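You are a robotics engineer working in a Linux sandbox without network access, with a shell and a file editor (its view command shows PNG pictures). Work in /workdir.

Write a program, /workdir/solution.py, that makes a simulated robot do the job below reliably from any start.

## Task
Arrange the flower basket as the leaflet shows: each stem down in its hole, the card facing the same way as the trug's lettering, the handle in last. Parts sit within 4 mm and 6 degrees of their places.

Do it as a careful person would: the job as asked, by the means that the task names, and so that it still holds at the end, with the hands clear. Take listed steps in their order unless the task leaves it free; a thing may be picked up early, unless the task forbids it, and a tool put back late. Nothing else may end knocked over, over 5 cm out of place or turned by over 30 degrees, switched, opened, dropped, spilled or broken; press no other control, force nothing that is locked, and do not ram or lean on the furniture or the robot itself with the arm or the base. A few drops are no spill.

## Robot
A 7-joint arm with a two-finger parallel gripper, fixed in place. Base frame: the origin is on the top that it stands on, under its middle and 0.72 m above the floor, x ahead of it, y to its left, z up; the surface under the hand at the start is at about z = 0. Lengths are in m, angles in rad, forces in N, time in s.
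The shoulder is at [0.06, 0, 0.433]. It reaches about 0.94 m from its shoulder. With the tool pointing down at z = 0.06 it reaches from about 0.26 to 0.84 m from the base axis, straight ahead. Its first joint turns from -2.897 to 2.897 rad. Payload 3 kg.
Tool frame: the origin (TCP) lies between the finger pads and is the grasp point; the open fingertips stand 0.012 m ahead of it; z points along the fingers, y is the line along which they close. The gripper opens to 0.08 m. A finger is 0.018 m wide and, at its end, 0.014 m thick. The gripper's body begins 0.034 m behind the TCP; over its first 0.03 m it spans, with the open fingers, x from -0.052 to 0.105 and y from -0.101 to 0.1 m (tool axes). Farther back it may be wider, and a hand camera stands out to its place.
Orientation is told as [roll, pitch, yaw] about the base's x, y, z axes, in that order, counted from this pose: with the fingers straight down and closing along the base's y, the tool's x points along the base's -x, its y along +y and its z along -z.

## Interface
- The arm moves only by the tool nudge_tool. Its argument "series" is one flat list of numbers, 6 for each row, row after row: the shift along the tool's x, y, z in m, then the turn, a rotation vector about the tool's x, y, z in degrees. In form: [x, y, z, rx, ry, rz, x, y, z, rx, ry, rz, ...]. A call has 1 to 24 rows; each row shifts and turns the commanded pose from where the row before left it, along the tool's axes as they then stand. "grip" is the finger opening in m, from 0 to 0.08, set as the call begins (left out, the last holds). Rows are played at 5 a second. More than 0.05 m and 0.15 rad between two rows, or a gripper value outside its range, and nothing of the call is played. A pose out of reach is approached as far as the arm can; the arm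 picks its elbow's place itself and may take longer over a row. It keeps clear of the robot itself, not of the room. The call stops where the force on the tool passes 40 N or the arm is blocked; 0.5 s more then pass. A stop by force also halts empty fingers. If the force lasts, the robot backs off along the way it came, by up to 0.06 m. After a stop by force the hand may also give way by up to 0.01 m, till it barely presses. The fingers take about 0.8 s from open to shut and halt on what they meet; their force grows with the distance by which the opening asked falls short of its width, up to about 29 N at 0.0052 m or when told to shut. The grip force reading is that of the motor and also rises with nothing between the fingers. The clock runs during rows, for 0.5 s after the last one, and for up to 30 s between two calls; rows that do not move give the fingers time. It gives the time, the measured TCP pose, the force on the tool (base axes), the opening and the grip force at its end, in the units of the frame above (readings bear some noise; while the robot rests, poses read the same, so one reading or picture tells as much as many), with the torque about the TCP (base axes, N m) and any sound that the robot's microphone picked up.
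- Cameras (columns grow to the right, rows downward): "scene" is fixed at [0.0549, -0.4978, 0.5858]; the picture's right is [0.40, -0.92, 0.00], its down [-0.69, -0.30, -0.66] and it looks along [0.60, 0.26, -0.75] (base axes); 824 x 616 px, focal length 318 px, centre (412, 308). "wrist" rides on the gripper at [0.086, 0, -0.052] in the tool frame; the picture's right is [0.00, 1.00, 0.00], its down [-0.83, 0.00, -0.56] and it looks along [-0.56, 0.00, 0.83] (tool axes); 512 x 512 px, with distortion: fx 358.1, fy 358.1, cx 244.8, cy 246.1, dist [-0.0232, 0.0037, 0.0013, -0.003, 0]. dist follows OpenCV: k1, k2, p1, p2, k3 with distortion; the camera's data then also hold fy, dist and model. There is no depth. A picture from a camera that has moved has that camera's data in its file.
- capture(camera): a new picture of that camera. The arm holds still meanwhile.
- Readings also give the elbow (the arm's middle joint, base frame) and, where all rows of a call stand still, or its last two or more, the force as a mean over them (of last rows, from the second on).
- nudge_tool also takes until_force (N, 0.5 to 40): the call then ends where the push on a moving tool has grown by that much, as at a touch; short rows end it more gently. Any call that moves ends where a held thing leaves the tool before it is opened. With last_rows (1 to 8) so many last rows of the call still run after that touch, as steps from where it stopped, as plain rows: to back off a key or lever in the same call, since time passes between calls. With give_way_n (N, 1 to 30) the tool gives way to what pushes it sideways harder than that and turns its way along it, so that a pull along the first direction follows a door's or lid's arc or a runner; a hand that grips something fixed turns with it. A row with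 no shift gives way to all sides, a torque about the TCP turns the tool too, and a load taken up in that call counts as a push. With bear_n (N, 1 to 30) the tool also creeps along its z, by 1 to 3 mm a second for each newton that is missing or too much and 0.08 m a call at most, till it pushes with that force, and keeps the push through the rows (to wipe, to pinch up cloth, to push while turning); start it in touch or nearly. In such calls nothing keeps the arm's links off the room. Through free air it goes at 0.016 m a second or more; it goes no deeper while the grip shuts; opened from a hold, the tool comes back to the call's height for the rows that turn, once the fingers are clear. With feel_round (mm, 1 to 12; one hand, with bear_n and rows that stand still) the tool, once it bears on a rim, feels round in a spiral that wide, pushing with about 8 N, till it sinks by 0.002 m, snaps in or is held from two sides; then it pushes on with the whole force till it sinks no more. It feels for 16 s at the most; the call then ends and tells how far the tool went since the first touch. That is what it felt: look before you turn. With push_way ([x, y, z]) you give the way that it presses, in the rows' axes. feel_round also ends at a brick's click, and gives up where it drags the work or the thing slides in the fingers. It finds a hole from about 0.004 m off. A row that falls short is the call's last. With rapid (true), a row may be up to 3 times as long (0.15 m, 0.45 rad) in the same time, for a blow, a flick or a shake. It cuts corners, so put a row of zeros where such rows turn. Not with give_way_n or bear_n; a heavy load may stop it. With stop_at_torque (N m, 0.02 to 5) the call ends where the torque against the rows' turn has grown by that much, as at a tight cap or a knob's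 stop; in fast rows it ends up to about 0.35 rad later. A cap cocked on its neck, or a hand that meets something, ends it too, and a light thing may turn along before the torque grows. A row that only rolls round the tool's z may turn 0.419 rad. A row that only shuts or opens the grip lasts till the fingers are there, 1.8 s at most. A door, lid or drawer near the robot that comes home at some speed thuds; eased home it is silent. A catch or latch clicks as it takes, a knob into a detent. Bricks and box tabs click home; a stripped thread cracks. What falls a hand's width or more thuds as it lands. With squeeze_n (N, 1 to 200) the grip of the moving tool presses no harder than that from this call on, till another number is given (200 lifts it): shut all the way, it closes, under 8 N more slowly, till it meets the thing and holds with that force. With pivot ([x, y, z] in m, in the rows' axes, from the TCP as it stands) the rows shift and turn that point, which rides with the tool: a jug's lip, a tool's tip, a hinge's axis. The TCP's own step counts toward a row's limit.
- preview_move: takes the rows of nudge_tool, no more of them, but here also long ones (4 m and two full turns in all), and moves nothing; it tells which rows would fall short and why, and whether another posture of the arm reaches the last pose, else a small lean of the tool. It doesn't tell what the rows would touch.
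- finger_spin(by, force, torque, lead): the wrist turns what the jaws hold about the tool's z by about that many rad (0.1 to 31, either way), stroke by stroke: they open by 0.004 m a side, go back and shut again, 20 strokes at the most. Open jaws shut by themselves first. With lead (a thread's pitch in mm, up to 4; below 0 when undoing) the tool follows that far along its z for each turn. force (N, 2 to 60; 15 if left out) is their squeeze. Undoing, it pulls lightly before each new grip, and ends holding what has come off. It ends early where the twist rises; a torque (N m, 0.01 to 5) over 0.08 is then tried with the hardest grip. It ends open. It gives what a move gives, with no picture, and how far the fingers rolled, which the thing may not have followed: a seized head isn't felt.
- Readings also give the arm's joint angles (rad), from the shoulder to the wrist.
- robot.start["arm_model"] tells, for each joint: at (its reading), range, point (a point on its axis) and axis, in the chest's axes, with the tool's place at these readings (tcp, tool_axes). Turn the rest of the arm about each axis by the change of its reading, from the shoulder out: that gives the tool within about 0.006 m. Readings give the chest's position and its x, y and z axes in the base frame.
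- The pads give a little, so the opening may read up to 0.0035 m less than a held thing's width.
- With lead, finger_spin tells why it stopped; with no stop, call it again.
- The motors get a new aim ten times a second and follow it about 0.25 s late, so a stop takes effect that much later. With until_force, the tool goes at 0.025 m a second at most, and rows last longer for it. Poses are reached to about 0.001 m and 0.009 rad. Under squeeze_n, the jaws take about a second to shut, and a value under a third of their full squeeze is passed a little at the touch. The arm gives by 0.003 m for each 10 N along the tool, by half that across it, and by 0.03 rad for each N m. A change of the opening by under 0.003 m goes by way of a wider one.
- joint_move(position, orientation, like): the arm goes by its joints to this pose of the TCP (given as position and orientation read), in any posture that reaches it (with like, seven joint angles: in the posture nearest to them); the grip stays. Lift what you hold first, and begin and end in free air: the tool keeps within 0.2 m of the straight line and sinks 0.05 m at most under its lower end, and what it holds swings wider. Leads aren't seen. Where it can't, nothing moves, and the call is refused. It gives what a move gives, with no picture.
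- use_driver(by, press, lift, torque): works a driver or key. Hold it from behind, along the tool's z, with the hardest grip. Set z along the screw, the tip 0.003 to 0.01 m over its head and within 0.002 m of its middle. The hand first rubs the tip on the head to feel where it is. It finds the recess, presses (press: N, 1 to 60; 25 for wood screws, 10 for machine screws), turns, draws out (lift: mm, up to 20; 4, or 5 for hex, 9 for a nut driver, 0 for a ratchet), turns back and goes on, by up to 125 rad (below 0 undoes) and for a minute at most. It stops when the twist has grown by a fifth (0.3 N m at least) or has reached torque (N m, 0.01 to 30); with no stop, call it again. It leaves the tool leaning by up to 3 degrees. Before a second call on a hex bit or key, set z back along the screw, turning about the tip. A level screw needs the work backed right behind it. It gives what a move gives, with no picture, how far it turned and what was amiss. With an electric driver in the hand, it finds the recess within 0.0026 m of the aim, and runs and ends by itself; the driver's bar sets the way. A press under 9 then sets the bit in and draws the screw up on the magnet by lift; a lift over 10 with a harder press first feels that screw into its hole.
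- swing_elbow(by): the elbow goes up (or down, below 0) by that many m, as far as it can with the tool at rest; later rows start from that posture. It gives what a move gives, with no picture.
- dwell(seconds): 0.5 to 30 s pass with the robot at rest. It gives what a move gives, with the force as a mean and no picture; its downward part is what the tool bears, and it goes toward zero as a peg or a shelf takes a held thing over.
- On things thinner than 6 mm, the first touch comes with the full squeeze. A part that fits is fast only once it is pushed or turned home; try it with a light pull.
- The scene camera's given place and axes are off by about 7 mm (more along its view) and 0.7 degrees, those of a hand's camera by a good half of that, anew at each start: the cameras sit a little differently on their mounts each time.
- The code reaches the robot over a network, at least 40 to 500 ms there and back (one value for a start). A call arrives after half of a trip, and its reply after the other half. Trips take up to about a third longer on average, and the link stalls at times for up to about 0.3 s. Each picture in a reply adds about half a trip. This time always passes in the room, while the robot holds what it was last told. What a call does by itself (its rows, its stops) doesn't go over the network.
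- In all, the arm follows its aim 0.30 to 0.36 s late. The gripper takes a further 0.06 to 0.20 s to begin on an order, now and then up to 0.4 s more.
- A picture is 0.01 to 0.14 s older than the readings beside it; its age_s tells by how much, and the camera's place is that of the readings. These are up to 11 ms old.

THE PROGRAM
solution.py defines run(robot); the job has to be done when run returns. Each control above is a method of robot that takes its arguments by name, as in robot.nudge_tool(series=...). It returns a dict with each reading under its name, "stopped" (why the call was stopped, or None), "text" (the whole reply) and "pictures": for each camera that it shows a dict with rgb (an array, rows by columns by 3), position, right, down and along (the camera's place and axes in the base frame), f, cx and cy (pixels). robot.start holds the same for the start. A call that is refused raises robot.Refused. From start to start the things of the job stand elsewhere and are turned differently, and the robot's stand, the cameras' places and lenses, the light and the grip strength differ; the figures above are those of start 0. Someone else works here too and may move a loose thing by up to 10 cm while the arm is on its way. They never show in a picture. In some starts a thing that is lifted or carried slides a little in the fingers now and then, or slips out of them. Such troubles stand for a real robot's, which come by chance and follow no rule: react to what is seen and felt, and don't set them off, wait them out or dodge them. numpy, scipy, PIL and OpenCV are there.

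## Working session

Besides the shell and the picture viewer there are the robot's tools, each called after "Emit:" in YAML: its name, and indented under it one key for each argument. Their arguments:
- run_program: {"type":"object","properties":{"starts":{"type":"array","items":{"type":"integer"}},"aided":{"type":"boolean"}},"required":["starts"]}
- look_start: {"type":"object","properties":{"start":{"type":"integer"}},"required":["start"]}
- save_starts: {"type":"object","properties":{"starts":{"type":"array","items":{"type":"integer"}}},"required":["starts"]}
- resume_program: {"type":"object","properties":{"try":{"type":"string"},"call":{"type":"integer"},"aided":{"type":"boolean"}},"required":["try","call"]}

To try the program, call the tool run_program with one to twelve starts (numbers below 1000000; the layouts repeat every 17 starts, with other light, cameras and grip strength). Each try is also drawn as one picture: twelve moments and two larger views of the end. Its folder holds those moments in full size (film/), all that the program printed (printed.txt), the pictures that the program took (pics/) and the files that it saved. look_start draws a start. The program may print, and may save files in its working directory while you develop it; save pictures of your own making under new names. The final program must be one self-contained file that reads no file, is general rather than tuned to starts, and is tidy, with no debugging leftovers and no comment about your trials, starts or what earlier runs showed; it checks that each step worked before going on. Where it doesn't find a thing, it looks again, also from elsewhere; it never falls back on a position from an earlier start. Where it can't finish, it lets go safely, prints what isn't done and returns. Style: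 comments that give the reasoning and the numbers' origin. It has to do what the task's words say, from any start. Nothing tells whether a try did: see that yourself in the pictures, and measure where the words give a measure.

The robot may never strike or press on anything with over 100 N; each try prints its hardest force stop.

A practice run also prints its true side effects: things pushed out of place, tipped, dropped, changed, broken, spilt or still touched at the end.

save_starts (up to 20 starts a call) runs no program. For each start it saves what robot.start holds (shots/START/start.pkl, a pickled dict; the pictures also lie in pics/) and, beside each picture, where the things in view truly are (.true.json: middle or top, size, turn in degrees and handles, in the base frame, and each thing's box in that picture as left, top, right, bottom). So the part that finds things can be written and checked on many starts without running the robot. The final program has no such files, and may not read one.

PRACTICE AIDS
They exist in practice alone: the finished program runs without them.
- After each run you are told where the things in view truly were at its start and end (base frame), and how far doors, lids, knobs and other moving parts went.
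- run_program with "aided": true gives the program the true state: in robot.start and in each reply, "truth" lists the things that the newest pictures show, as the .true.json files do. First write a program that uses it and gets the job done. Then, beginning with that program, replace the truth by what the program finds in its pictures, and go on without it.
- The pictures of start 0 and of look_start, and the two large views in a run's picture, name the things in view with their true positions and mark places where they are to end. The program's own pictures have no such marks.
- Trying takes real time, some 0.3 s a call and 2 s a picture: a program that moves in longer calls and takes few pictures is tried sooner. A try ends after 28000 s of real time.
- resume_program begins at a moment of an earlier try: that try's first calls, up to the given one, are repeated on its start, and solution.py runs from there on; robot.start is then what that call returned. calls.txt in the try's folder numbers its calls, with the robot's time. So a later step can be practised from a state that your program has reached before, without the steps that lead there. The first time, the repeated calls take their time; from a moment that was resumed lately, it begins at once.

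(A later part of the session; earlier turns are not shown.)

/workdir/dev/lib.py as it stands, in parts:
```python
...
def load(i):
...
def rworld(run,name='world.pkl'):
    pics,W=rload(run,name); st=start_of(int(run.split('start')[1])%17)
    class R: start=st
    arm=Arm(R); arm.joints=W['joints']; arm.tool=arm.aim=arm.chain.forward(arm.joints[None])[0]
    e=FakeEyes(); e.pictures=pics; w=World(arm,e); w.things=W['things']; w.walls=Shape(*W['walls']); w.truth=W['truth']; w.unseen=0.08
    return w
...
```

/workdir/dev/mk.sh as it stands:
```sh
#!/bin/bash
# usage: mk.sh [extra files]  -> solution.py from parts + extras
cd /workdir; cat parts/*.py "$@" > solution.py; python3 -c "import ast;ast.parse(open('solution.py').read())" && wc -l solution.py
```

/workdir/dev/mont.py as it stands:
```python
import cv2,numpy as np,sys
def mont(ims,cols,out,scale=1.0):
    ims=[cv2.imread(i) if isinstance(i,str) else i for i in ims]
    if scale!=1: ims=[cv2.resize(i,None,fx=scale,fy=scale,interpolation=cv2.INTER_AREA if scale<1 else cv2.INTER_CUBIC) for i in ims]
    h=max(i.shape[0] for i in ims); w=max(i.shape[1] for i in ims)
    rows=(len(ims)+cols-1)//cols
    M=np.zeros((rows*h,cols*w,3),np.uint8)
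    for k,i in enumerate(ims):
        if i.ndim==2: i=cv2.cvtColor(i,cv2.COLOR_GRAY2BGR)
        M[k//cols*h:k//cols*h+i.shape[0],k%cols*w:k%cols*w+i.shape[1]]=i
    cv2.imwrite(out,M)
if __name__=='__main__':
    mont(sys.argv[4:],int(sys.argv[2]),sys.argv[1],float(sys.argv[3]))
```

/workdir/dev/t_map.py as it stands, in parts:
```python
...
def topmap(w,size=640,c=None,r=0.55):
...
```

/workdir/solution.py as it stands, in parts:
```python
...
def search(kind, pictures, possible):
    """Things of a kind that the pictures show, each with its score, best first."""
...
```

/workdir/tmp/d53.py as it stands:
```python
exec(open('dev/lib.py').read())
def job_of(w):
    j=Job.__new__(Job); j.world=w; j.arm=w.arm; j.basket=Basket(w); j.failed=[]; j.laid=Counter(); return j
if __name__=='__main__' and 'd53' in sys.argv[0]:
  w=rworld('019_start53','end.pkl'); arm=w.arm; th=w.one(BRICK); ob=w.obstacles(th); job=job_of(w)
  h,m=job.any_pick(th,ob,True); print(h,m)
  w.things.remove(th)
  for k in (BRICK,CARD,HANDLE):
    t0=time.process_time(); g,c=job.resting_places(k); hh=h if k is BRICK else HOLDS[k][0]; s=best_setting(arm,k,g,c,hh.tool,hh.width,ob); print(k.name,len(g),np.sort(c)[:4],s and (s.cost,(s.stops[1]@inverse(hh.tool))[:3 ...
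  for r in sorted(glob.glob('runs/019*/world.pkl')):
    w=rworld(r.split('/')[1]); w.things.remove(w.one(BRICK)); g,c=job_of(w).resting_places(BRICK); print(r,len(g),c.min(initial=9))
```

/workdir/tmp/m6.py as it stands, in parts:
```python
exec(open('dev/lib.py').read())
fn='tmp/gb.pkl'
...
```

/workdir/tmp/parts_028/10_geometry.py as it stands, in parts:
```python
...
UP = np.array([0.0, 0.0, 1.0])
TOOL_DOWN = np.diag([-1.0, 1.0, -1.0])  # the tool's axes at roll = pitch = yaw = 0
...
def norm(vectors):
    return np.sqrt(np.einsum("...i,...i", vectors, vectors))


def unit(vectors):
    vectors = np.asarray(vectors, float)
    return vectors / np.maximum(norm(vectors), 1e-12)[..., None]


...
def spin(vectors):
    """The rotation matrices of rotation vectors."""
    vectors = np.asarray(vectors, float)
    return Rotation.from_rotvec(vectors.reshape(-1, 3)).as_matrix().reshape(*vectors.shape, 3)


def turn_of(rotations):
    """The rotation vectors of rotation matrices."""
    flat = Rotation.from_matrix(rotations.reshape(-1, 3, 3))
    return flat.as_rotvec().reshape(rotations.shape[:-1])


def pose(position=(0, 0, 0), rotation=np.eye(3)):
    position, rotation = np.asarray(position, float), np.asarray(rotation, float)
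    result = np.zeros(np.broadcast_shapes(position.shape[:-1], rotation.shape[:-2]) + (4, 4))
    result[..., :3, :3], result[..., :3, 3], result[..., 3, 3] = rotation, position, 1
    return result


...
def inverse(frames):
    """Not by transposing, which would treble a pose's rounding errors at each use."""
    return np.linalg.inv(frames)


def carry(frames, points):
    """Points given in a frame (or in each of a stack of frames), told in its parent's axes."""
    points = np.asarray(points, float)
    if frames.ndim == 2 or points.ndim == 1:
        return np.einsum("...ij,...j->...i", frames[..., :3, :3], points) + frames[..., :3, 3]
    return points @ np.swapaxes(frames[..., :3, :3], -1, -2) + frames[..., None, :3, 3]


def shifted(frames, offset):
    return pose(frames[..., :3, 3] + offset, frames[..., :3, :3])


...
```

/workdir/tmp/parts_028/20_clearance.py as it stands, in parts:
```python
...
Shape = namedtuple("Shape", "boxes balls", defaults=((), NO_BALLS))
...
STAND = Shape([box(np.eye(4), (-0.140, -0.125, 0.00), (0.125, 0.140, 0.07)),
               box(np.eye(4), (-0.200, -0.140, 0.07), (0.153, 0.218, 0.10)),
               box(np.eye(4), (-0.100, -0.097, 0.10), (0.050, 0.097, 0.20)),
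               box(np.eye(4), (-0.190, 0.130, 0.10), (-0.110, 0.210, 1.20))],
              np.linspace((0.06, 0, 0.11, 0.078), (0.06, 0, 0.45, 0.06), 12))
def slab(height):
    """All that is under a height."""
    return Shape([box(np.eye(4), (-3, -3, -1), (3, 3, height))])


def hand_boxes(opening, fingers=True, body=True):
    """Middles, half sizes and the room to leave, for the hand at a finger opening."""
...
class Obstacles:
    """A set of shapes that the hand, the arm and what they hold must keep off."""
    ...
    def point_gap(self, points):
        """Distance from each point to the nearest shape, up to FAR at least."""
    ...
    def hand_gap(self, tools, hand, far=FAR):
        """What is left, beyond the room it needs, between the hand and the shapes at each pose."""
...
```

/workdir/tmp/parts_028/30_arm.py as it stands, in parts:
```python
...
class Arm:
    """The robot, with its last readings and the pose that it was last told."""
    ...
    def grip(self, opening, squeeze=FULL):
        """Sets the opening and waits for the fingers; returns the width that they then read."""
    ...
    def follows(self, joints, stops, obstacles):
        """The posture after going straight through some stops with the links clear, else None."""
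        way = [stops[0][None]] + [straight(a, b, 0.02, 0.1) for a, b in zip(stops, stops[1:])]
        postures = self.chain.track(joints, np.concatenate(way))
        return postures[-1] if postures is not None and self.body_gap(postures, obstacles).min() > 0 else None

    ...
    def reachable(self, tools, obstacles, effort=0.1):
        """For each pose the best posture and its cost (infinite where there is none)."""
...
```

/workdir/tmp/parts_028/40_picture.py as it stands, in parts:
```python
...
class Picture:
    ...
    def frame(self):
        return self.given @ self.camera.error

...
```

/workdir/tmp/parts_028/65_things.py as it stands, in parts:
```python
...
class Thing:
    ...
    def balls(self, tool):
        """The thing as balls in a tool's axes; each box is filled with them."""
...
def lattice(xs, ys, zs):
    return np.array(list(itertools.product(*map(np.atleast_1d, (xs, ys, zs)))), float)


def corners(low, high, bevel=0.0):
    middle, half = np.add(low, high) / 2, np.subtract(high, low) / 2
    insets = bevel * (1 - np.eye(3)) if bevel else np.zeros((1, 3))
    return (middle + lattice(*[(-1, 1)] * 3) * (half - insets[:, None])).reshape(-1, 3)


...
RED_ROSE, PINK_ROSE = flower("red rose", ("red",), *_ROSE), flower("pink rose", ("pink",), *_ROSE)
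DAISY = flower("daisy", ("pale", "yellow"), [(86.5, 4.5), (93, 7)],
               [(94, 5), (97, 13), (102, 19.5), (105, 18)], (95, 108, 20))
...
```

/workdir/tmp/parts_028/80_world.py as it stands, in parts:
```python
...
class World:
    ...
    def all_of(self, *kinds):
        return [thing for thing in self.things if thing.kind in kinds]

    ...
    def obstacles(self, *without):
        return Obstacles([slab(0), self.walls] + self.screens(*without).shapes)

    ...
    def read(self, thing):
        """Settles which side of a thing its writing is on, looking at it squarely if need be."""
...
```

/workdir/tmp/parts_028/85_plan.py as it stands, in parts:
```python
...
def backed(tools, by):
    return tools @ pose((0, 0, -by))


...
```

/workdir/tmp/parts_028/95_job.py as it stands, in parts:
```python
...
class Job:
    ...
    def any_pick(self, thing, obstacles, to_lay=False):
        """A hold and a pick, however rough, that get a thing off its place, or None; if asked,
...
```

```bash
cd /workdir && export OMP_NUM_THREADS=1 && for r in 019_start52 014_start35; do echo $r; grep -A6 "LAY ANEW" runs/$r/log.txt | tr -s ' ' | grep "LAY\|reached\|gripped"| cut -c1-170 | head -14; done; cat > tmp/p1.py <<'E'
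exec(open('dev/t_map.py').read()); exec(open('tmp/d53.py').read().split('if __name')[0].split('\n',1)[1])
w=rworld('028_start86'); job=job_of(w); arm=w.arm
th=min(w.all_of(DAISY),key=lambda t:norm(t.middle))
h,m=job.any_pick(th,w.obstacles(th),True); print(h.point,h.cost,m.cost,m.joints)
im=topmap(w,800,np.array([0.25,0.1,0]),0.35)
c=np.array([0.25,0.1,0]); size=800; r=0.35
px=lambda P:np.round(np.stack([size/2-(P[...,1]-c[1])*size/2/r,size/2-(P[...,0]-c[0])*size/2/r],-1)).astype(np.int32)
for T,col in ((m.stops[1],(0,255,0)),(backed(m.stops[1],0.03),(0,0,255))):
    for a,b,_ in zip(*hand_boxes(h.opening)):
        cv2.polylines(im,[cv2.convexHull(px(carry(T,corners(a-b,a+b))))],True,col,1)
    print(T, arm.follows(m.joints,[m.stops[0],T],w.obstacles(th)))
    for i,bx in enumerate(STAND.boxes):
        print(i,[round(1000*float(Obstacles([Shape([bx])]).hand_gap(T[None],(a[None],b[None],np.zeros(1)),0.2)[0])) for a,b,_ in zip(*hand_boxes(h.opening))])
cv2.imwrite('tmp/a.png',np.hstack([im,cv2.resize(cv2.imread('runs/028_start86/pics/000_scene.png'),(1070,800))]))
E
python3 -W ignore tmp/p1.py
```

```text
019_start52
[117|283|91] LAY ANEW <red rose [0.196 0.02 0.015] z[-0.56 -0.83 -0. ] err[-0.1 -0.6 -0. ] dtilt0> 95/w4/z14/o33R 3.3
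[123|307|92] reached <red rose [0.196 0.02 0.015] z[-0.56 -0.83 -0. ] err[ 0.2 -0.6 -0. ] dtilt0> [ 1. -0.6 0.1] [-0.5 -0.3 0. ]
[124|308|92] gripped 0.0013 0.004
014_start35
[82|171|57] LAY ANEW <daisy [0.203 0.113 0.016] z[-0.76 -0.65 0.11] err[ 0.2 -1. -0.4] dtilt-0> -108/w40/z102/o56R 3.45
[86|191|57] reached <daisy [0.203 0.113 0.016] z[-0.76 -0.64 0.11] err[ 0.2 -0.6 -0.4] dtilt-0> [ -0.1 -0.1 -33.7] [-0.1 0.2 0.4]
[100|217|74] LAY ANEW <red rose [0.196 0.02 0.015] z[-0.57 -0.82 -0. ] err[-0.1 -1.2 0.1] dtilt0> 95/w4/z14/o33R 3.28
[106|244|76] reached <red rose [0.196 0.02 0.015] z[-0.56 -0.83 -0. ] err[ 0.2 -0.9 0. ] dtilt0> [0.2 0.2 0.1] [0. 0. 0.4]
[107|245|76] gripped 0.0015 0.004
[120|279|97] LAY ANEW <daisy [0.203 0.113 0.015] z[-0.76 -0.64 0.11] err[ 0.4 -0.7 -0.6] dtilt-0> -108/w40/z102/o56R 3.69
[125|305|98] reached <daisy [0.203 0.114 0.015] z[-0.76 -0.64 0.11] err[ 0.4 -0.3 -0.6] dtilt-0> [ -0.6 0. -26.9] [-0.6 0. 0.5]
[0.     0.     0.1015] 2.612 3.492051950295662 [ 0.9637  0.4452 -0.3547  2.8985  1.0743  0.5667 -0.4031]
[[-0.8415  0.1041 -0.5302  0.1698]
 [ 0.0976  0.9944  0.0402  0.0822]
 [ 0.5314 -0.0179 -0.8469  0.0283]
 [ 0.      0.      0.      1.    ]] [ 0.882   0.6792 -0.151   2.8039  1.4253  0.4997 -0.6563]
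0 [33, 44, 82, 35, 52, 83, 137, 26, 36, 41, 34, 44, 50]
1 [5, 11, 54, 5, 12, 42, 96, 29, 22, 21, 30, 29, 29]
2 [108, 114, 158, 49, 86, 123, 156, 127, 125, 124, 133, 132, 132]
3 [200, 200, 200, 200, 200, 200, 200, 200, 200, 200, 200, 200, 200]
[[-0.8415  0.1041 -0.5302  0.1857]
 [ 0.0976  0.9944  0.0402  0.081 ]
 [ 0.5314 -0.0179 -0.8469  0.0537]
 [ 0.      0.      0.      1.    ]] [ 0.9177  0.563  -0.2407  2.8559  1.26    0.5307 -0.5334]
0 [49, 74, 98, 63, 82, 113, 167, 42, 52, 57, 50, 60, 65]
1 [21, 34, 70, 30, 42, 72, 126, 23, 24, 29, 30, 32, 37]
2 [124, 130, 173, 65, 102, 139, 172, 127, 127, 132, 133, 135, 140]
3 [200, 200, 200, 200, 200, 200, 200, 200, 200, 200, 200, 200, 200]
```

View /workdir/tmp/a.png

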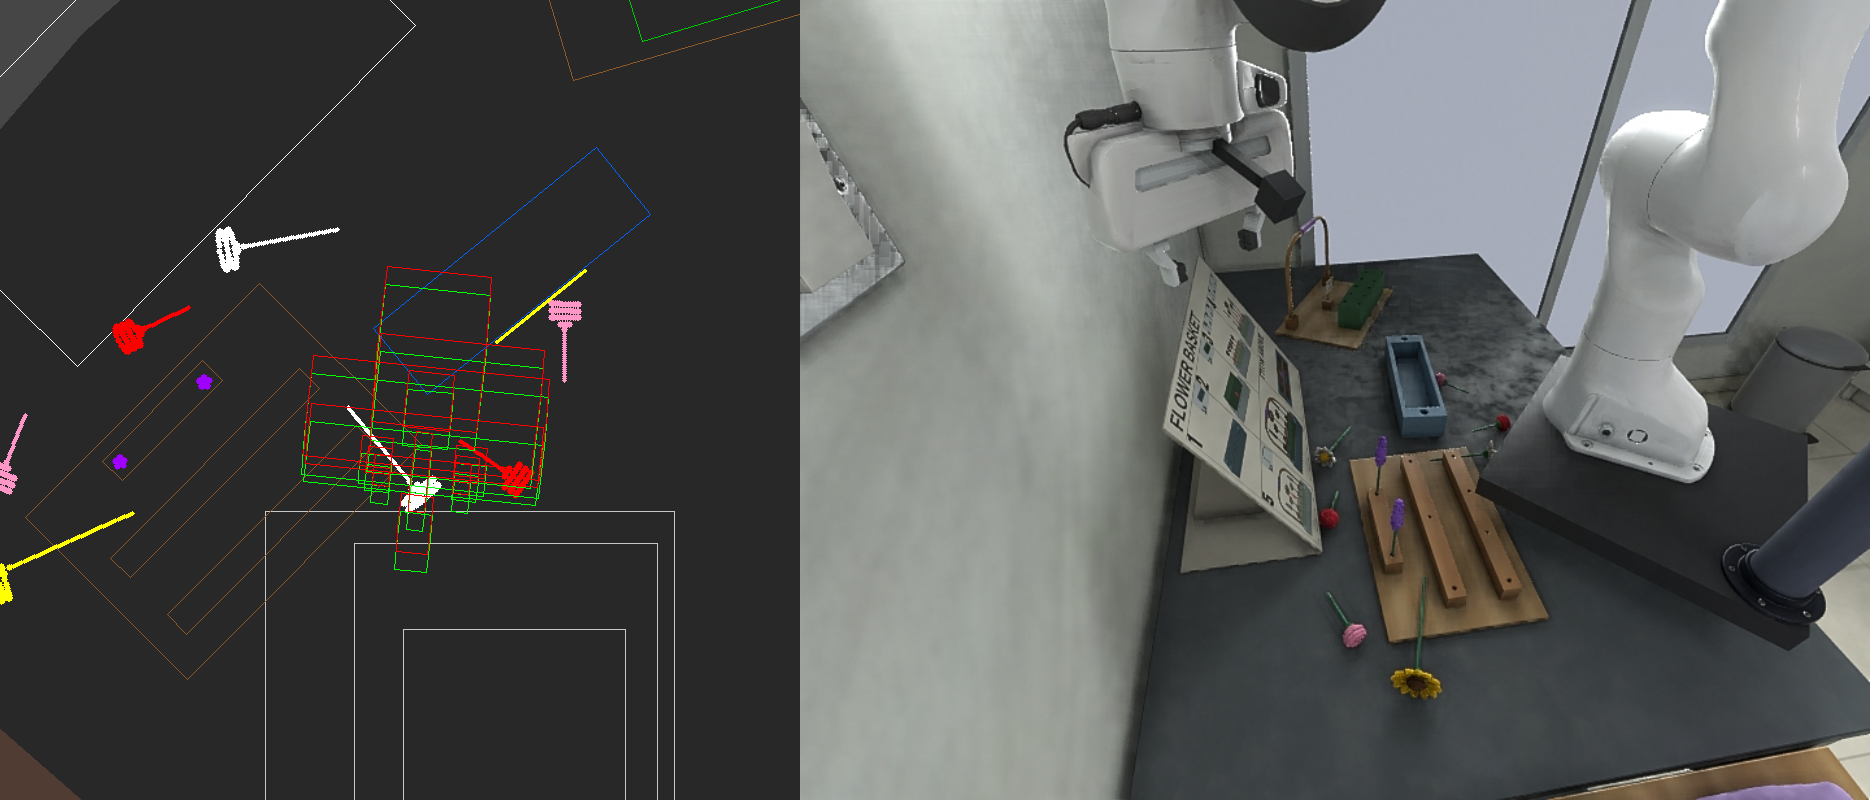

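```bash
cd /workdir && export OMP_NUM_THREADS=1 && for r in 021 022 023; do echo == $r; awk '/^_build=|^def exp|EXPERIMENT/{f=1} f' runs/${r}_start52/solution.py | cut -c1-200 | tail -22 | head -0; tail -25 runs/${r}_start52/solution.py | cut -c1-180 | grep -n "preview\|joint_move\|swing" ; done; grep -h "reached" runs/0[12]*/log.txt | tr -s ' ' | awk '{print}' | python3 -c "
import sys,re
for l in sys.stdin:
    m=re.search(r'reached <([a-z ]+) \[([^\]]*)\].*> \[([^\]]*)\]',l)
    p=[float(x) for x in m.group(2).split()]; o=[float(x) for x in m.group(3).split()]
    if (p[0]**2+p[1]**2)**.5<0.27 or max(map(abs,o))>4: print(m.group(1),p,o)
" | sort | head -60
```

```text
== 021
14:        ok=arm.swing(q if like is None else like,T[-1]); print(name,ok,s.round(2),q.round(2),'dev %.3f dip %.3f'%(dev,dip),P[-1].round(2),(arm.joints-q).round(2) if ok else '')
== 022
11:        return arm.swing(q,ch.forward(q[None])[0])
== 023
12:        a=arm.joints; ok=arm.swing(q[-1],goal); data.append((a,q[-1],ok,arm.joints))
23:        ok=arm.swing(q,W[-1]); data.append((a,q,ok,arm.joints))
25:    _pickle.dump(data,open('swings.pkl','wb'))
brick [0.246, -0.108, 0.037] [0.1, -0.1, 0.4]
card [0.121, -0.237, 0.045] [0.1, -0.3, -0.7]
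card [0.5, 0.323, 0.003] [0.4, -0.1, 4.6]
daisy [0.026, 0.267, 0.016] [0.2, 0.1, -0.2]
daisy [0.193, 0.16, 0.012] [0.0, -0.6, 0.0]
daisy [0.203, 0.113, 0.016] [-0.1, -0.1, -33.7]
daisy [0.203, 0.114, 0.015] [-0.6, 0.0, -26.9]
daisy [0.22, -0.119, 0.02] [0.2, 0.3, 0.0]
pink rose [0.181, 0.117, 0.015] [-0.6, 0.2, -0.4]
pink rose [0.182, 0.134, 0.012] [0.8, -0.3, 0.2]
pink rose [0.183, 0.134, 0.015] [-0.2, -0.3, -1.0]
pink rose [0.22, -0.002, 0.008] [-0.1, 0.8, -0.2]
pink rose [0.222, -0.002, 0.01] [-0.5, 0.1, 0.2]
pink rose [0.222, -0.002, 0.01] [0.2, -0.1, 1.1]
pink rose [0.222, -0.002, 0.01] [0.3, -0.2, -0.4]
red rose [0.196, 0.02, 0.015] [0.2, 0.2, 0.1]
sunflower [0.566, -0.08, 0.107] [0.1, -0.7, -14.0]Traceback (most recent call last):
  File "<string>", line 5, in <module>
    p=[float(x) for x in m.group(2).split()]; o=[float(x) for x in m.group(3).split()]
                         ^^^^^^^
AttributeError: 'NoneType' object has no attribute 'group'
```

```bash
cd /workdir && cp dev/x_exp.py tmp/x_exp_carddrop.py && cat > dev/x_exp.py <<'E'

def run(robot):
    arm=Arm(robot); rng=np.random.default_rng(1); data=[]; S=Obstacles([STAND])
    for op in (0.056,0.012):
      arm.grip(op); n=0
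      while n<70:
        R=spin(rng.normal(0,0.4,3)*(0.7,1,0))@spin(rng.uniform(-2,2)*UP)@spin((0,0.3,0))@TOOL_DOWN
        T=pose((0.24,rng.uniform(-0.05,0.22),rng.uniform(0.02,0.11)),R); d=unit(np.array([-1,rng.normal(0,0.2),-rng.uniform(0,0.6)*(T[2,3]>0.06)]))
        way=shifted(T,np.arange(23)[:,None]*0.005*d); g=S.hand_gap(way,hand_boxes(op))
        if g[0]<0.03 or g[-1]>0 or arm.follows(arm.joints,[arm.aim,T],Obstacles([slab(-1)])) is None: continue
        n+=1
        steps=inverse(np.concatenate([arm.aim[None],way[:-1]]))@way
        rows=np.column_stack([steps[:,:3,3],np.degrees(turn_of(steps[:,:3,:3]))])
        o=robot.preview_move(series=rows.round(6).ravel().tolist()); o.pop('truth',None)
        data.append((op,way,o))
    _pickle.dump(data,open('prev.pkl','wb')); print(data[0][2]); print(robot.preview_move(series=[0,0,-0.01,0,0,0])); print(robot.dwell(seconds=0.5)['time'],robot.start['time'])
E
dev/mk.sh dev/x_log.py dev/x_exp.py
```

```text
3005 solution.py
```

Emit:
resume_program:
  try: "028_start86"
  call: 76

```text
start 86: the program ran to its end; ended at 166 s after 144 calls; force stops 0; side effects: none; picture: runs/029_start86/film.png
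truly, at the start (base frame, m): blue wooden trug middle [0.363, 0.003, 0.025], turned -51.0 degrees; green foam brick middle [0.619, -0.2, 0.037], turned 107.0 degrees; red chenille rose middle [0.196, 0.021, 0.015], turned -34.0 degrees; red chenille rose middle [0.317, 0.316, 0.01], turned 13.0 degrees; pink chenille rose middle [0.301, -0.043, 0.015], turned 89.0 degrees; pink chenille rose middle [0.206, 0.442, 0.015], turned -111.0 degrees; white chenille daisy middle [0.39, 0.206, 0.012], turned -170.0 degrees; white chenille daisy middle [0.203, 0.114, 0.016], turned -50.0 degrees; chenille lavender sprig middle [0.196, 0.346, 0.081], turned -45.0 degrees; chenille lavender sprig middle [0.266, 0.273, 0.081], turned -45.0 degrees; chenille sunflower middle [0.124, 0.398, 0.019], turned -156.0 degrees; greeting card pick middle [0.688, -0.155, 0.045], turned -74.0 degrees; cane handle middle [0.733, -0.142, 0.109], turned -74.0 degrees; basket leaflet middle [0.5, 0.302, 0.133], turned -45.0 degrees
truly, at the end (base frame, m): blue wooden trug middle [0.363, 0.003, 0.025], turned -51.0 degrees; green foam brick middle [0.619, -0.2, 0.037], turned 107.0 degrees; red chenille rose middle [0.196, 0.021, 0.015], turned -34.0 degrees; red chenille rose middle [0.317, 0.316, 0.01], turned 13.0 degrees; pink chenille rose middle [0.301, -0.043, 0.015], turned 89.0 degrees; pink chenille rose middle [0.206, 0.442, 0.015], turned -111.0 degrees; white chenille daisy middle [0.39, 0.206, 0.012], turned -170.0 degrees; white chenille daisy middle [0.203, 0.114, 0.016], turned -50.0 degrees; chenille lavender sprig middle [0.196, 0.346, 0.081], turned -45.0 degrees; chenille lavender sprig middle [0.266, 0.273, 0.081], turned -45.0 degrees; chenille sunflower middle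 [0.124, 0.398, 0.019], turned -156.0 degrees; greeting card pick middle [0.688, -0.155, 0.045], turned -74.0 degrees; cane handle middle [0.733, -0.142, 0.109], turned -74.0 degrees; flower board middle [0.179, 0.257, 0.017], turned -45.0 degrees; basket leaflet middle [0.5, 0.302, 0.133], turned -45.0 degrees
{'stopped': None, 'text': "would fall short: row 14, 15, 16, 17, 18, 19, 20, 21, 22, 23 (row 14: the arm would meet the robot's body; short by 0.005 m and 0.0 rad; no clear posture reaches the last pose from here)", 'would fall short': "row 14, 15, 16, 17, 18, 19, 20, 21, 22, 23 (row 14: the arm would meet the robot's body; short by 0.005 m and 0.0 rad; no clear posture reaches the last pose from here)", 'pictures': {}}
{'stopped': None, 'text': 'every row is in reach', 'every row is in reach': '', 'pictures': {}}
165.7 144.7
```

```bash
cd /workdir && export OMP_NUM_THREADS=1 && cat > tmp/p2.py <<'E'
exec(open('dev/lib.py').read()); import re
D=pickle.load(open('runs/029_start86/prev.pkl','rb')); out=[]
print(Counter(re.sub(r'.*\(row \d+: ([^;]*);.*',r'\1',o['text']) for _,_,o in D))
for op,way,o in D:
    m=re.search(r"row (\d+): the arm would meet the robot's body; short by ([\d.]+)",o['text'])
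    if not m or int(m[1])<2: continue
    k=int(m[1])-1; T=shifted(way[k],-unit(way[1,:3,3]-way[0,:3,3])*float(m[2]))
    G=np.array([[float(Obstacles([sh]).hand_gap(T[None],(a[None],b[None],np.zeros(1)),0.2)[0]) for a,b,_ in zip(*hand_boxes(op))] for sh in [Shape([b]) for b in STAND.boxes]+[Shape((),STAND.balls)]])
    i,j=np.unravel_index(G.argmin(),G.shape); out.append((j,i,round(1000*G.min()),op,m[2],np.round(1000*G.min(0)).astype(int).tolist()))
for o in sorted(out)[::2]: print(*o)
E
python3 -W ignore tmp/p2.py
```

```text
Counter({"the arm would meet the robot's body": 136, 'every row is in reach': 4})
0 1 -15 0.012 0.006 [-15, 0, 46, 15, 18, 15, 66, 18, 11, 9, 19, 18, 17]
0 1 -15 0.012 0.008 [-15, 2, 57, 17, 39, 58, 106, 31, 30, 36, 21, 18, 18]
0 1 -13 0.012 0.006 [-13, 7, 45, 19, 40, 61, 110, 14, 13, 21, 8, 5, 7]
0 1 -12 0.056 0.005 [-12, -5, 34, 10, 9, 35, 86, 11, 1, 0, 20, 10, 1]
0 1 -11 0.012 0.004 [-11, 13, 45, 30, 49, 51, 117, 18, 15, 11, 30, 30, 30]
0 1 -11 0.056 0.004 [-11, 14, 34, 1, 20, 49, 77, 2, 0, 0, 8, 7, 6]
0 1 -9 0.012 0.004 [-9, 11, 40, 48, 66, 47, 118, 18, 12, 15, 34, 39, 39]
0 1 -9 0.056 0.006 [-9, 15, 51, 39, 50, 49, 106, 0, -2, 3, 28, 34, 42]
0 1 -8 0.056 0.004 [-8, 13, 55, 9, 26, 29, 92, 12, 8, 7, 43, 42, 42]
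0 1 -7 0.056 0.005 [-7, -2, 37, 26, 19, 31, 80, -2, 5, 12, 10, 9, 4]
0 1 -6 0.012 0.007 [-6, 18, 44, 23, 38, 44, 107, 9, 5, 7, 22, 21, 22]
0 1 -6 0.056 0.005 [-6, 17, 59, 22, 52, 55, 122, 6, 6, 10, 44, 51, 58]
0 1 -5 0.012 0.007 [-5, 18, 54, 53, 62, 56, 119, 19, 19, 18, 39, 41, 43]
0 1 -4 0.012 0.007 [-4, 19, 46, 44, 48, 56, 120, 7, 7, 10, 26, 28, 35]
0 1 -4 0.056 0.005 [-4, 22, 45, 4, 25, 60, 112, 39, 55, 57, 11, 1, -1]
0 1 -2 0.012 0.004 [-2, 14, 42, 10, 28, 9, 50, 12, 11, 10, 12, 11, 11]
0 1 2 0.056 0.004 [2, 21, 47, 14, 44, 55, 118, 10, 9, 8, 11, 16, 25]
0 1 8 0.012 0.003 [8, 24, 67, 75, 86, 44, 111, 27, 33, 35, 47, 58, 64]
0 1 17 0.056 0.005 [17, 31, 60, 20, 35, 45, 82, 17, 17, 22, 19, 19, 24]
0 4 11 0.056 0.006 [11, 16, 73, 55, 69, 27, 84, 17, 21, 28, 63, 72, 76]
0 4 13 0.056 0.004 [13, 22, 77, 71, 89, 42, 106, 17, 24, 33, 63, 74, 79]
0 4 14 0.056 0.006 [14, 26, 70, 76, 94, 51, 121, 20, 27, 34, 80, 91, 97]
0 4 17 0.012 0.005 [17, 25, 62, 23, 44, 35, 79, 20, 24, 30, 37, 46, 50]
0 4 18 0.012 0.005 [18, 33, 57, 101, 100, 88, 131, 69, 74, 79, 43, 47, 48]
0 4 23 0.012 0.007 [23, 31, 72, 71, 90, 52, 119, 32, 37, 41, 51, 61, 66]
1 1 -14 0.056 0.005 [-10, -14, 37, 2, 3, 19, 75, 13, 18, 6, 17, 10, 8]
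1 1 1 0.012 0.005 [8, 1, 63, 7, 29, 27, 93, 19, 32, 31, 30, 38, 37]
3 1 -6 0.056 0.006 [-1, 0, 43, -6, 4, 38, 90, 27, 26, 25, 27, 24, 24]
3 4 7 0.056 0.007 [39, 50, 79, 7, 40, 64, 110, 40, 39, 43, 23, 34, 40]
3 4 9 0.012 0.005 [40, 47, 94, 9, 41, 58, 117, 58, 57, 56, 61, 60, 62]
3 4 11 0.056 0.006 [39, 52, 75, 11, 42, 72, 112, 32, 35, 42, 15, 28, 36]
3 4 13 0.056 0.007 [55, 72, 84, 13, 47, 80, 108, 54, 65, 70, 24, 34, 45]
3 4 14 0.012 0.006 [37, 52, 71, 14, 46, 76, 126, 22, 26, 34, 27, 26, 34]
3 4 16 0.012 0.006 [35, 43, 78, 16, 48, 78, 113, 29, 36, 41, 30, 34, 40]
5 4 9 0.056 0.004 [22, 17, 61, 31, 52, 9, 47, 22, 20, 24, 25, 24, 24]
7 1 -5 0.012 0.004 [14, 40, 51, 47, 46, 78, 130, -5, 7, 14, -3, 8, 14]
7 1 -5 0.012 0.004 [26, 47, 47, 52, 70, 79, 138, -5, 11, 20, 8, 25, 35]
7 1 -5 0.012 0.005 [-4, 8, 41, 27, 30, 46, 98, -5, 2, 6, -2, 0, 4]
7 1 -5 0.056 0.005 [15, 40, 44, 25, 43, 65, 129, -5, -4, 1, 60, 61, 65]
7 1 -5 0.056 0.006 [9, 18, 50, 36, 36, 55, 104, -5, 7, 14, 7, 6, 11]
7 1 -4 0.012 0.005 [9, 33, 31, 38, 54, 48, 115, -4, 1, 3, 21, 27, 34]
7 1 -4 0.056 0.004 [17, 43, 53, 47, 47, 81, 133, -4, 13, 21, 12, 16, 21]
7 1 -4 0.056 0.006 [2, 25, 45, 26, 30, 42, 106, -4, -4, 0, 16, 15, 18]
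7 1 -2 0.056 0.008 [18, 41, 61, 44, 61, 72, 141, -2, 10, 16, 36, 40, 48]
7 1 3 0.056 0.007 [19, 28, 61, 61, 76, 47, 113, 3, 9, 17, 54, 64, 69]
7 1 11 0.056 0.007 [14, 28, 72, 51, 72, 55, 127, 11, 20, 23, 64, 71, 78]
7 1 15 0.056 0.005 [21, 39, 72, 87, 97, 71, 144, 15, 33, 43, 63, 77, 85]
9 1 -5 0.012 0.004 [-1, 23, 5, 68, 40, 59, 111, 2, -3, -5, 28, 28, 31]
9 1 16 0.012 0.004 [17, 23, 51, 29, 49, 39, 101, 18, 18, 16, 38, 42, 45]
10 1 -5 0.012 0.005 [0, 25, 33, 24, 30, 63, 106, 0, 0, 2, -5, -5, -3]
10 1 -5 0.012 0.007 [-1, 15, 35, 43, 58, 59, 98, 14, 28, 35, -5, 4, 8]
10 1 -5 0.056 0.004 [12, 38, 39, 43, 46, 76, 128, 6, 11, 18, -5, -1, 3]
10 1 -5 0.056 0.005 [35, 60, 60, 48, 64, 98, 150, 13, 29, 37, -5, 10, 21]
10 1 -5 0.056 0.008 [10, 36, 28, 29, 45, 68, 102, -1, 4, 14, -5, -4, -1]
10 1 -4 0.012 0.004 [0, 16, 40, 28, 28, 50, 98, 1, 0, 5, -4, -3, 1]
10 1 -4 0.056 0.003 [31, 50, 29, 82, 77, 78, 125, 50, 62, 67, -4, 14, 24]
10 1 -4 0.056 0.004 [16, 42, 54, 39, 70, 89, 138, 37, 46, 51, -4, 4, 13]
10 1 -4 0.056 0.006 [11, 26, 60, 57, 69, 76, 115, 35, 49, 57, -4, 7, 12]
10 1 -3 0.012 0.003 [17, 42, 36, 19, 52, 82, 118, 17, 25, 29, -3, 0, 6]
10 1 -3 0.056 0.003 [1, 27, 50, 44, 47, 73, 123, 7, 19, 25, -3, 1, 6]
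10 1 1 0.012 0.006 [16, 29, 55, 44, 62, 70, 109, 12, 27, 35, 1, 12, 18]
10 1 3 0.056 0.004 [20, 44, 60, 11, 39, 78, 97, 59, 59, 64, 3, 8, 9]
10 1 11 0.012 0.005 [19, 39, 29, 82, 80, 68, 116, 38, 38, 46, 11, 18, 22]
10 1 18 0.056 0.003 [18, 36, 60, 88, 96, 74, 117, 83, 90, 93, 18, 25, 27]
11 1 -5 0.012 0.004 [-4, 22, 35, 17, 32, 60, 112, 18, 17, 18, 4, -5, -3]
11 1 -4 0.012 0.004 [3, 29, 32, 28, 43, 67, 119, 19, 19, 26, -3, -4, -1]
12 1 -6 0.012 0.006 [1, 21, 3, 55, 48, 59, 111, 23, 25, 28, -3, -5, -6]
```

```bash
cd /workdir && export OMP_NUM_THREADS=1 && cat > tmp/p2.py <<'E'
exec(open('dev/lib.py').read()); import re
D=pickle.load(open('runs/029_start86/prev.pkl','rb')); out=[]
L=[]
for op,way,o in D:
    m=re.search(r"row (\d+): the arm would meet the robot's body; short by ([\d.]+)",o['text'])
    if not m or int(m[1])<2: continue
    k=int(m[1])-1; L.append((op,shifted(way[k],-unit(way[1,:3,3]-way[0,:3,3])*float(m[2]))))
L.append((0.056,np.array([[-0.8415,0.1041,-0.5302,0.1857],[0.0976,0.9944,0.0402,0.081],[0.5314,-0.0179,-0.8469,0.0537],[0,0,0,1]])))
for n,(op,T) in enumerate(L):
    G=np.array([[float(Obstacles([sh]).hand_gap(T[None],(a[None],b[None],np.zeros(1)),0.2)[0]) for a,b,_ in zip(*hand_boxes(op))] for sh in [Shape(STAND.boxes[:2]),Shape((),STAND.balls)]])
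    j=G[1].argmin(); a,b,_=[x[j] for x in hand_boxes(op)]; P=carry(T,a+b*lattice(*[np.linspace(-1,1,9)]*3)); p=P[Obstacles([Shape((),STAND.balls)]).point_gap(P).argmin()]
    if G[0].min()>0.004 or G[1].min()<0.025: out.append((j,round(1000*G[1].min()),'plate',round(1000*G[0].min()),'*'*(n==len(L)-1),np.round(p,3).tolist(),np.round(1000*G[1]).astype(int)[:7].tolist(),np.round(T[:3,3],3).tolist()))
for o in sorted(out): print(*o)
E
python3 -W ignore tmp/p2.py
```

```text
0 1 plate -6  [0.138, -0.012, 0.112] [1, 18, 72, 52, 68, 44, 107] [0.162, 0.07, 0.043]
0 4 plate -7  [0.139, 0.024, 0.107] [4, 7, 89, 53, 67, 16, 74] [0.168, 0.108, 0.044]
0 4 plate -6  [0.133, -0.037, 0.113] [4, 16, 68, 27, 45, 33, 86] [0.172, 0.047, 0.055]
0 4 plate -2  [0.134, 0.034, 0.123] [4, 17, 74, 52, 69, 69, 108] [0.179, -0.014, 0.035]
0 6 plate -9  [0.144, 0.005, 0.102] [6, 27, 75, 106, 101, 64, 134] [0.167, 0.086, 0.033]
0 7 plate -9  [0.139, -0.033, 0.106] [7, 24, 74, 39, 59, 49, 106] [0.172, 0.058, 0.053]
0 7 plate -8  [0.138, 0.031, 0.099] [7, 13, 97, 76, 89, 29, 92] [0.181, 0.114, 0.04]
0 9 plate -6  [0.139, 0.038, 0.11] [9, 21, 96, 99, 108, 46, 116] [0.19, 0.105, 0.039]
0 9 plate -1  [0.144, -0.014, 0.141] [9, 22, 78, 53, 71, 45, 114] [0.183, 0.018, 0.043]
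0 9 plate 4  [0.122, -0.058, 0.129] [9, 15, 67, 20, 39, 26, 77] [0.178, 0.002, 0.056]
0 10 plate -11  [0.142, 0.029, 0.092] [10, 22, 91, 121, 114, 53, 125] [0.19, 0.115, 0.046]
0 10 plate -8  [0.145, -0.012, 0.091] [10, 22, 76, 21, 44, 44, 95] [0.153, 0.091, 0.055]
0 10 plate -2  [0.123, 0.059, 0.125] [10, 12, 76, 24, 43, 48, 79] [0.183, 0.023, 0.04]
0 11 plate -4  [0.143, 0.025, 0.137] [11, 26, 77, 61, 78, 76, 115] [0.185, -0.05, 0.068]
0 11 plate 17  [0.142, -0.029, 0.148] [11, 16, 88, 55, 69, 27, 84] [0.209, 0.032, 0.086]
0 12 plate 13  [0.136, -0.043, 0.159] [12, 23, 85, 63, 78, 43, 103] [0.209, 0.013, 0.099]
0 13 plate 17  [0.149, -0.004, 0.151] [13, 22, 93, 78, 92, 42, 106] [0.209, 0.061, 0.086]
0 14 plate 11  [0.149, 0.008, 0.149] [14, 28, 88, 90, 103, 55, 127] [0.203, 0.043, 0.06]
0 14 plate 20  [0.145, -0.026, 0.167] [14, 26, 93, 91, 105, 51, 121] [0.216, -0.029, 0.083]
0 14 plate 29  [0.149, -0.014, 0.149] [14, 30, 73, 123, 111, 62, 135] [0.207, 0.003, 0.057]
0 15 plate 16  [0.151, 0.01, 0.143] [15, 31, 87, 99, 107, 62, 134] [0.21, 0.009, 0.05]
0 16 plate 1  [0.144, 0.038, 0.15] [16, 29, 71, 44, 62, 70, 109] [0.176, -0.032, 0.071]
0 17 plate -4  [0.141, 0.05, 0.114] [17, 25, 104, 85, 97, 42, 106] [0.163, 0.139, 0.054]
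0 17 plate 20  [0.131, -0.061, 0.143] [17, 25, 79, 23, 44, 35, 79] [0.197, 0.012, 0.093]
0 17 plate 27  [0.151, 0.006, 0.158] [17, 20, 104, 78, 90, 31, 88] [0.217, 0.079, 0.109]
0 18 plate 3  [0.153, 0.013, 0.146] [18, 37, 80, 114, 110, 70, 142] [0.195, 0.057, 0.056]
0 18 plate 12  [0.132, 0.06, 0.149] [18, 28, 102, 97, 112, 96, 123] [0.191, 0.111, 0.071]
0 18 plate 18  [0.153, 0.018, 0.142] [18, 36, 84, 112, 111, 103, 140] [0.213, -0.011, 0.058]
0 18 plate 30  [0.15, 0.028, 0.139] [18, 33, 90, 119, 116, 101, 131] [0.221, 0.03, 0.056]
0 19 plate 8  [0.148, 0.04, 0.12] [19, 25, 100, 118, 119, 44, 111] [0.205, 0.123, 0.083]
0 19 plate 16  [0.136, 0.059, 0.122] [19, 23, 100, 125, 120, 39, 101] [0.195, 0.134, 0.073]
0 19 plate 30  [0.149, 0.035, 0.142] [19, 31, 94, 131, 123, 57, 127] [0.208, 0.093, 0.07]
0 20 plate -3  [0.131, 0.065, 0.137] [20, 25, 67, 145, 120, 45, 116] [0.188, 0.101, 0.049]
0 20 plate -2  [0.126, 0.073, 0.118] [20, 28, 102, 124, 122, 47, 113] [0.173, 0.148, 0.057]
0 20 plate 18  [0.134, 0.059, 0.172] [20, 28, 97, 71, 87, 80, 108] [0.214, 0.034, 0.101]
0 20 plate 19  [0.154, 0.01, 0.164] [20, 38, 80, 98, 104, 72, 145] [0.195, 0.037, 0.066]
0 21 plate -4  [0.148, 0.042, 0.137] [21, 38, 91, 111, 114, 68, 141] [0.184, 0.101, 0.053]
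0 21 plate 3  [0.139, 0.057, 0.135] [21, 28, 101, 122, 121, 47, 113] [0.197, 0.129, 0.08]
0 21 plate 4  [0.138, 0.059, 0.125] [21, 22, 103, 134, 124, 36, 94] [0.2, 0.143, 0.09]
0 21 plate 11  [0.148, 0.04, 0.155] [21, 41, 75, 98, 101, 105, 148] [0.185, 0.035, 0.054]
0 21 plate 15  [0.155, 0.008, 0.18] [21, 39, 84, 109, 111, 71, 144] [0.205, 0.038, 0.089]
0 22 plate -12  [0.151, 0.038, 0.095] [22, 24, 102, 51, 68, 35, 86] [0.152, 0.134, 0.042]
0 23 plate 32  [0.147, 0.048, 0.152] [23, 31, 103, 120, 123, 52, 119] [0.21, 0.108, 0.088]
0 25 plate -5  [0.137, -0.068, 0.105] [25, 30, 90, 25, 47, 37, 83] [0.2, -0.005, 0.041]
0 25 plate -2  [0.157, 0.028, 0.128] [25, 41, 97, 97, 111, 72, 142] [0.179, 0.105, 0.053]
1 5 plate -15  [0.143, 0.005, 0.106] [6, 5, 87, 39, 52, 15, 66] [0.167, 0.108, 0.04]
1 10 plate -12  [0.141, -0.022, 0.083] [10, 10, 85, 27, 46, 25, 79] [0.171, 0.087, 0.03]
3 7 plate 21  [0.128, -0.047, 0.15] [54, 63, 97, 7, 40, 76, 110] [0.192, -0.024, 0.053]
3 8 plate 23  [0.143, 0.013, 0.143] [63, 71, 105, 8, 44, 90, 129] [0.188, 0.027, 0.033]
3 9 plate 1  [0.14, 0.031, 0.138] [34, 41, 86, 9, 38, 62, 110] [0.166, 0.044, 0.022]
3 9 plate 20  [0.145, 0.008, 0.131] [74, 77, 118, 9, 45, 89, 122] [0.211, 0.021, 0.032]
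3 11 plate 3  [0.144, 0.027, 0.123] [81, 79, 126, 11, 47, 78, 97] [0.195, 0.114, 0.06]
3 11 plate 13  [0.135, 0.043, 0.147] [60, 70, 101, 11, 45, 90, 130] [0.184, 0.027, 0.04]
3 11 plate 15  [0.133, -0.045, 0.158] [52, 62, 91, 11, 42, 79, 117] [0.187, 0.007, 0.066]
3 12 plate 19  [0.147, 0.001, 0.165] [62, 74, 101, 12, 47, 93, 132] [0.189, -0.026, 0.057]
3 13 plate 24  [0.146, -0.015, 0.166] [68, 72, 111, 13, 47, 80, 108] [0.208, 0.045, 0.084]
3 14 plate 2  [0.146, -0.02, 0.168] [42, 59, 77, 14, 44, 89, 136] [0.159, -0.001, 0.051]
3 14 plate 14  [0.147, -0.013, 0.177] [55, 70, 92, 14, 49, 94, 137] [0.186, 0.011, 0.067]
3 14 plate 22  [0.149, 0.006, 0.158] [56, 69, 95, 14, 46, 93, 137] [0.177, -0.015, 0.044]
3 15 plate -15  [0.13, 0.058, 0.135] [86, 88, 129, 15, 51, 95, 122] [0.191, 0.107, 0.045]
3 15 plate 51  [0.147, 0.019, 0.168] [83, 89, 125, 15, 51, 96, 123] [0.222, 0.048, 0.079]
3 16 plate -4  [0.129, 0.059, 0.171] [71, 81, 114, 16, 52, 94, 127] [0.177, 0.104, 0.072]
3 16 plate 29  [0.127, 0.061, 0.158] [57, 66, 104, 16, 48, 78, 113] [0.191, 0.066, 0.058]
3 17 plate -15  [0.139, 0.047, 0.152] [75, 83, 116, 17, 52, 100, 136] [0.182, 0.083, 0.046]
3 17 plate 4  [0.134, 0.054, 0.17] [90, 94, 132, 17, 53, 99, 121] [0.193, 0.116, 0.086]
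3 18 plate -18  [0.084, 0.093, 0.111] [45, 45, 106, 18, 45, 49, 87] [0.165, 0.109, 0.025]
3 18 plate 21 * [0.115, 0.076, 0.15] [38, 44, 97, 18, 45, 55, 92] [0.186, 0.081, 0.054]
3 19 plate -13  [0.143, 0.043, 0.166] [58, 73, 95, 19, 52, 98, 142] [0.162, 0.066, 0.051]
3 19 plate -3  [0.123, 0.071, 0.152] [96, 98, 140, 19, 55, 99, 118] [0.175, 0.146, 0.075]
3 19 plate 10  [0.129, 0.066, 0.138] [98, 97, 141, 19, 54, 97, 115] [0.189, 0.136, 0.062]
3 20 plate 2  [0.125, 0.073, 0.117] [103, 95, 147, 20, 53, 90, 102] [0.185, 0.166, 0.074]
3 20 plate 17  [0.1, 0.088, 0.146] [32, 37, 96, 20, 44, 45, 82] [0.176, 0.099, 0.055]
3 20 plate 22  [0.13, 0.063, 0.168] [99, 98, 141, 20, 55, 97, 114] [0.198, 0.127, 0.094]
3 21 plate -5  [0.13, 0.063, 0.197] [23, 39, 87, 21, 50, 62, 110] [0.172, 0.096, 0.091]
3 22 plate -6  [0.156, 0.01, 0.162] [46, 60, 91, 22, 52, 80, 123] [0.186, -0.021, 0.051]
3 22 plate 20  [0.125, 0.071, 0.167] [30, 37, 92, 22, 46, 46, 85] [0.199, 0.056, 0.074]
3 24 plate 13  [0.096, 0.091, 0.161] [25, 29, 92, 24, 44, 34, 70] [0.181, 0.096, 0.078]
5 9 plate -3  [0.137, 0.033, 0.165] [19, 13, 101, 46, 58, 9, 44] [0.172, 0.143, 0.076]
5 9 plate -2  [0.129, 0.048, 0.172] [21, 14, 104, 54, 66, 9, 50] [0.174, 0.142, 0.064]
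5 9 plate 20  [0.132, 0.04, 0.206] [25, 17, 104, 46, 60, 9, 47] [0.186, 0.128, 0.092]
5 23 plate -6  [0.088, 0.092, 0.205] [39, 31, 72, 166, 129, 23, 60] [0.169, 0.162, 0.1]
7 13 plate -5  [0.148, -0.015, 0.094] [37, 54, 70, 52, 73, 81, 138] [0.17, -0.01, 0.082]
```

```bash
cd /workdir && export OMP_NUM_THREADS=1 && cat >> tmp/p2.py <<'E'
print('fit')
for cy in (0,0.004,0.008,0.012):
  for r0,r1 in ((0.084,0.07),(0.087,0.07),(0.090,0.07),(0.087,0.087),(0.093,0.06)):
    S=Obstacles([Shape(STAND.boxes,np.linspace((0.06,cy,0.11,r0),(0.06,cy,0.45,r1),12))])
    g=np.array([S.hand_gap(T[None],hand_boxes(op))[0] for op,T in L]); print(cy,r0,r1,(g>0).sum(),np.round(1000*np.percentile(g,(25,50,75,90,100)),1),round(1000*g[-1],1))
E
python3 -W ignore tmp/p2.py | sed -n '/fit/,$p'
cat > tmp/p3.py <<'E'
exec(open('dev/t_map.py').read()); exec(open('tmp/d53.py').read().split('if __name')[0].split('\n',1)[1])
STAND.balls[:]=np.linspace((0.06,0.008,0.11,0.09),(0.06,0.008,0.45,0.07),12)
w=rworld('028_start86'); job=job_of(w); arm=w.arm
th=min(w.all_of(DAISY),key=lambda t:norm(t.middle)); ro=min(w.all_of(RED_ROSE),key=lambda t:norm(t.middle))
r=job.any_pick(ro,w.obstacles(ro),True); print('rose',r and (r[0].point,r[1].cost))
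for ob in (w.obstacles(th),w.obstacles(th,ro)):
  r=job.any_pick(th,ob,True); print('daisy',r and (r[0].point,r[1].cost))
  rng=np.random.default_rng(0); N=60000
  z=rng.uniform(0.008,0.085,N); ask=rng.uniform(-0.9,0.9,N); lean=rng.uniform(-0.7,0.7,N); roll=rng.uniform(-0.3,0.3,N); dep=rng.uniform(0.003,0.009,N); flip=rng.integers(2,size=N)
  d=th.frame[:3,2]; yaw=np.arctan2(d[1],d[0])+ask+np.pi*flip
  R=spin(yaw[:,None]*UP)@spin(roll[:,None]*(1,0,0))@spin(lean[:,None]*(0,1,0))@TOOL_DOWN
  T=pose(carry(th.frame,z[:,None]*UP),R)@pose(-dep[:,None]*UP)
  g=ob.hand_gap(T,hand_boxes(0.016)); ok=np.flatnonzero(g>0); print(len(ok))
  ok=ok[np.argsort(-g[ok])][:400]; J,c=arm.reachable(T[ok],ob)
  print(np.isfinite(c).sum())
  for i in np.argsort(c)[:12]: k=ok[i]; print('z%.3f ask%.2f lean%.2f roll%.2f dep%.3f flip%d gap%.4f cost%.2f'%(z[k],ask[k],lean[k],roll[k],dep[k],flip[k],g[k],c[i]))
E
python3 -W ignore tmp/p3.py
```

```text
fit
0 0.084 0.07 40 [-7.6 -5.7  1.7  7.7 13. ] 7.5
0 0.087 0.07 33 [-8.3 -5.8 -0.6  5.1 10.6] 4.8
0 0.09 0.07 25 [-8.7 -6.1 -2.4  2.6  7.9] 2.1
0 0.087 0.087 26 [-8.6 -5.8 -2.1  3.5  8.7] 3.3
0 0.093 0.06 20 [-9.8 -6.4 -3.6  0.7  6.1] 0.3
0.004 0.084 0.07 39 [-8.  -5.7  1.9  6.1 11.1] 4.3
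0.004 0.087 0.07 35 [-8.6 -5.7  0.2  3.4  8.4] 1.6
0.004 0.09 0.07 21 [-8.6 -6.2 -2.2  1.3  5.7] -1.1
0.004 0.087 0.087 24 [-8.6 -5.9 -2.   1.8  6.9] 0.1
0.004 0.093 0.06 11 [-10.   -6.3  -3.5  -0.4   4.9] -2.9
0.008 0.084 0.07 40 [-8.6 -5.7  1.8  4.9 10.2] 1.2
0.008 0.087 0.07 34 [-8.6 -5.9 -0.2  2.7  7.8] -1.5
0.008 0.09 0.07 15 [-9.  -6.2 -2.6  0.5  5.3] -4.3
0.008 0.087 0.087 21 [-8.7 -5.9 -1.9  0.9  5. ] -3.1
0.008 0.093 0.06 6 [-10.5  -6.2  -4.3  -1.2   4.7] -6.1
0.012 0.084 0.07 36 [-8.6 -5.8  0.5  4.9 10.1] -1.9
0.012 0.087 0.07 27 [-8.8 -5.9 -1.6  2.3  7.6] -4.6
0.012 0.09 0.07 13 [-9.8 -6.4 -3.6 -0.2  5.2] -7.3
0.012 0.087 0.087 16 [-9.4 -6.2 -3.4  0.5  4.6] -6.1
0.012 0.093 0.06 6 [-10.6  -6.6  -4.7  -1.6   4.6] -9.1
rose (array([0.   , 0.   , 0.014]), np.float64(3.522355088274053))
daisy None
0Traceback (most recent call last):
  File "/workdir/tmp/p3.py", line 14, in <module>
    ok=ok[np.argsort(-g[ok])][:400]; J,c=arm.reachable(T[ok],ob)
                                         ~~~~~~~~~~~~~^^^^^^^^^^
  File "/workdir/parts/30_arm.py", line 411, in reachable
    joints, good = self.chain.postures(tools, self.joints)
                   ~~~~~~~~~~~~~~~~~~~^^^^^^^^^^^^^^^^^^^^
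  File "/workdir/parts/30_arm.py", line 113, in postures
    return joints.reshape(len(tools), -1, 7), good.reshape(len(tools), -1)
           ~~~~~~~~~~~~~~^^^^^^^^^^^^^^^^^^^
ValueError: cannot reshape array of size 0 into shape (0,newaxis,7)
```

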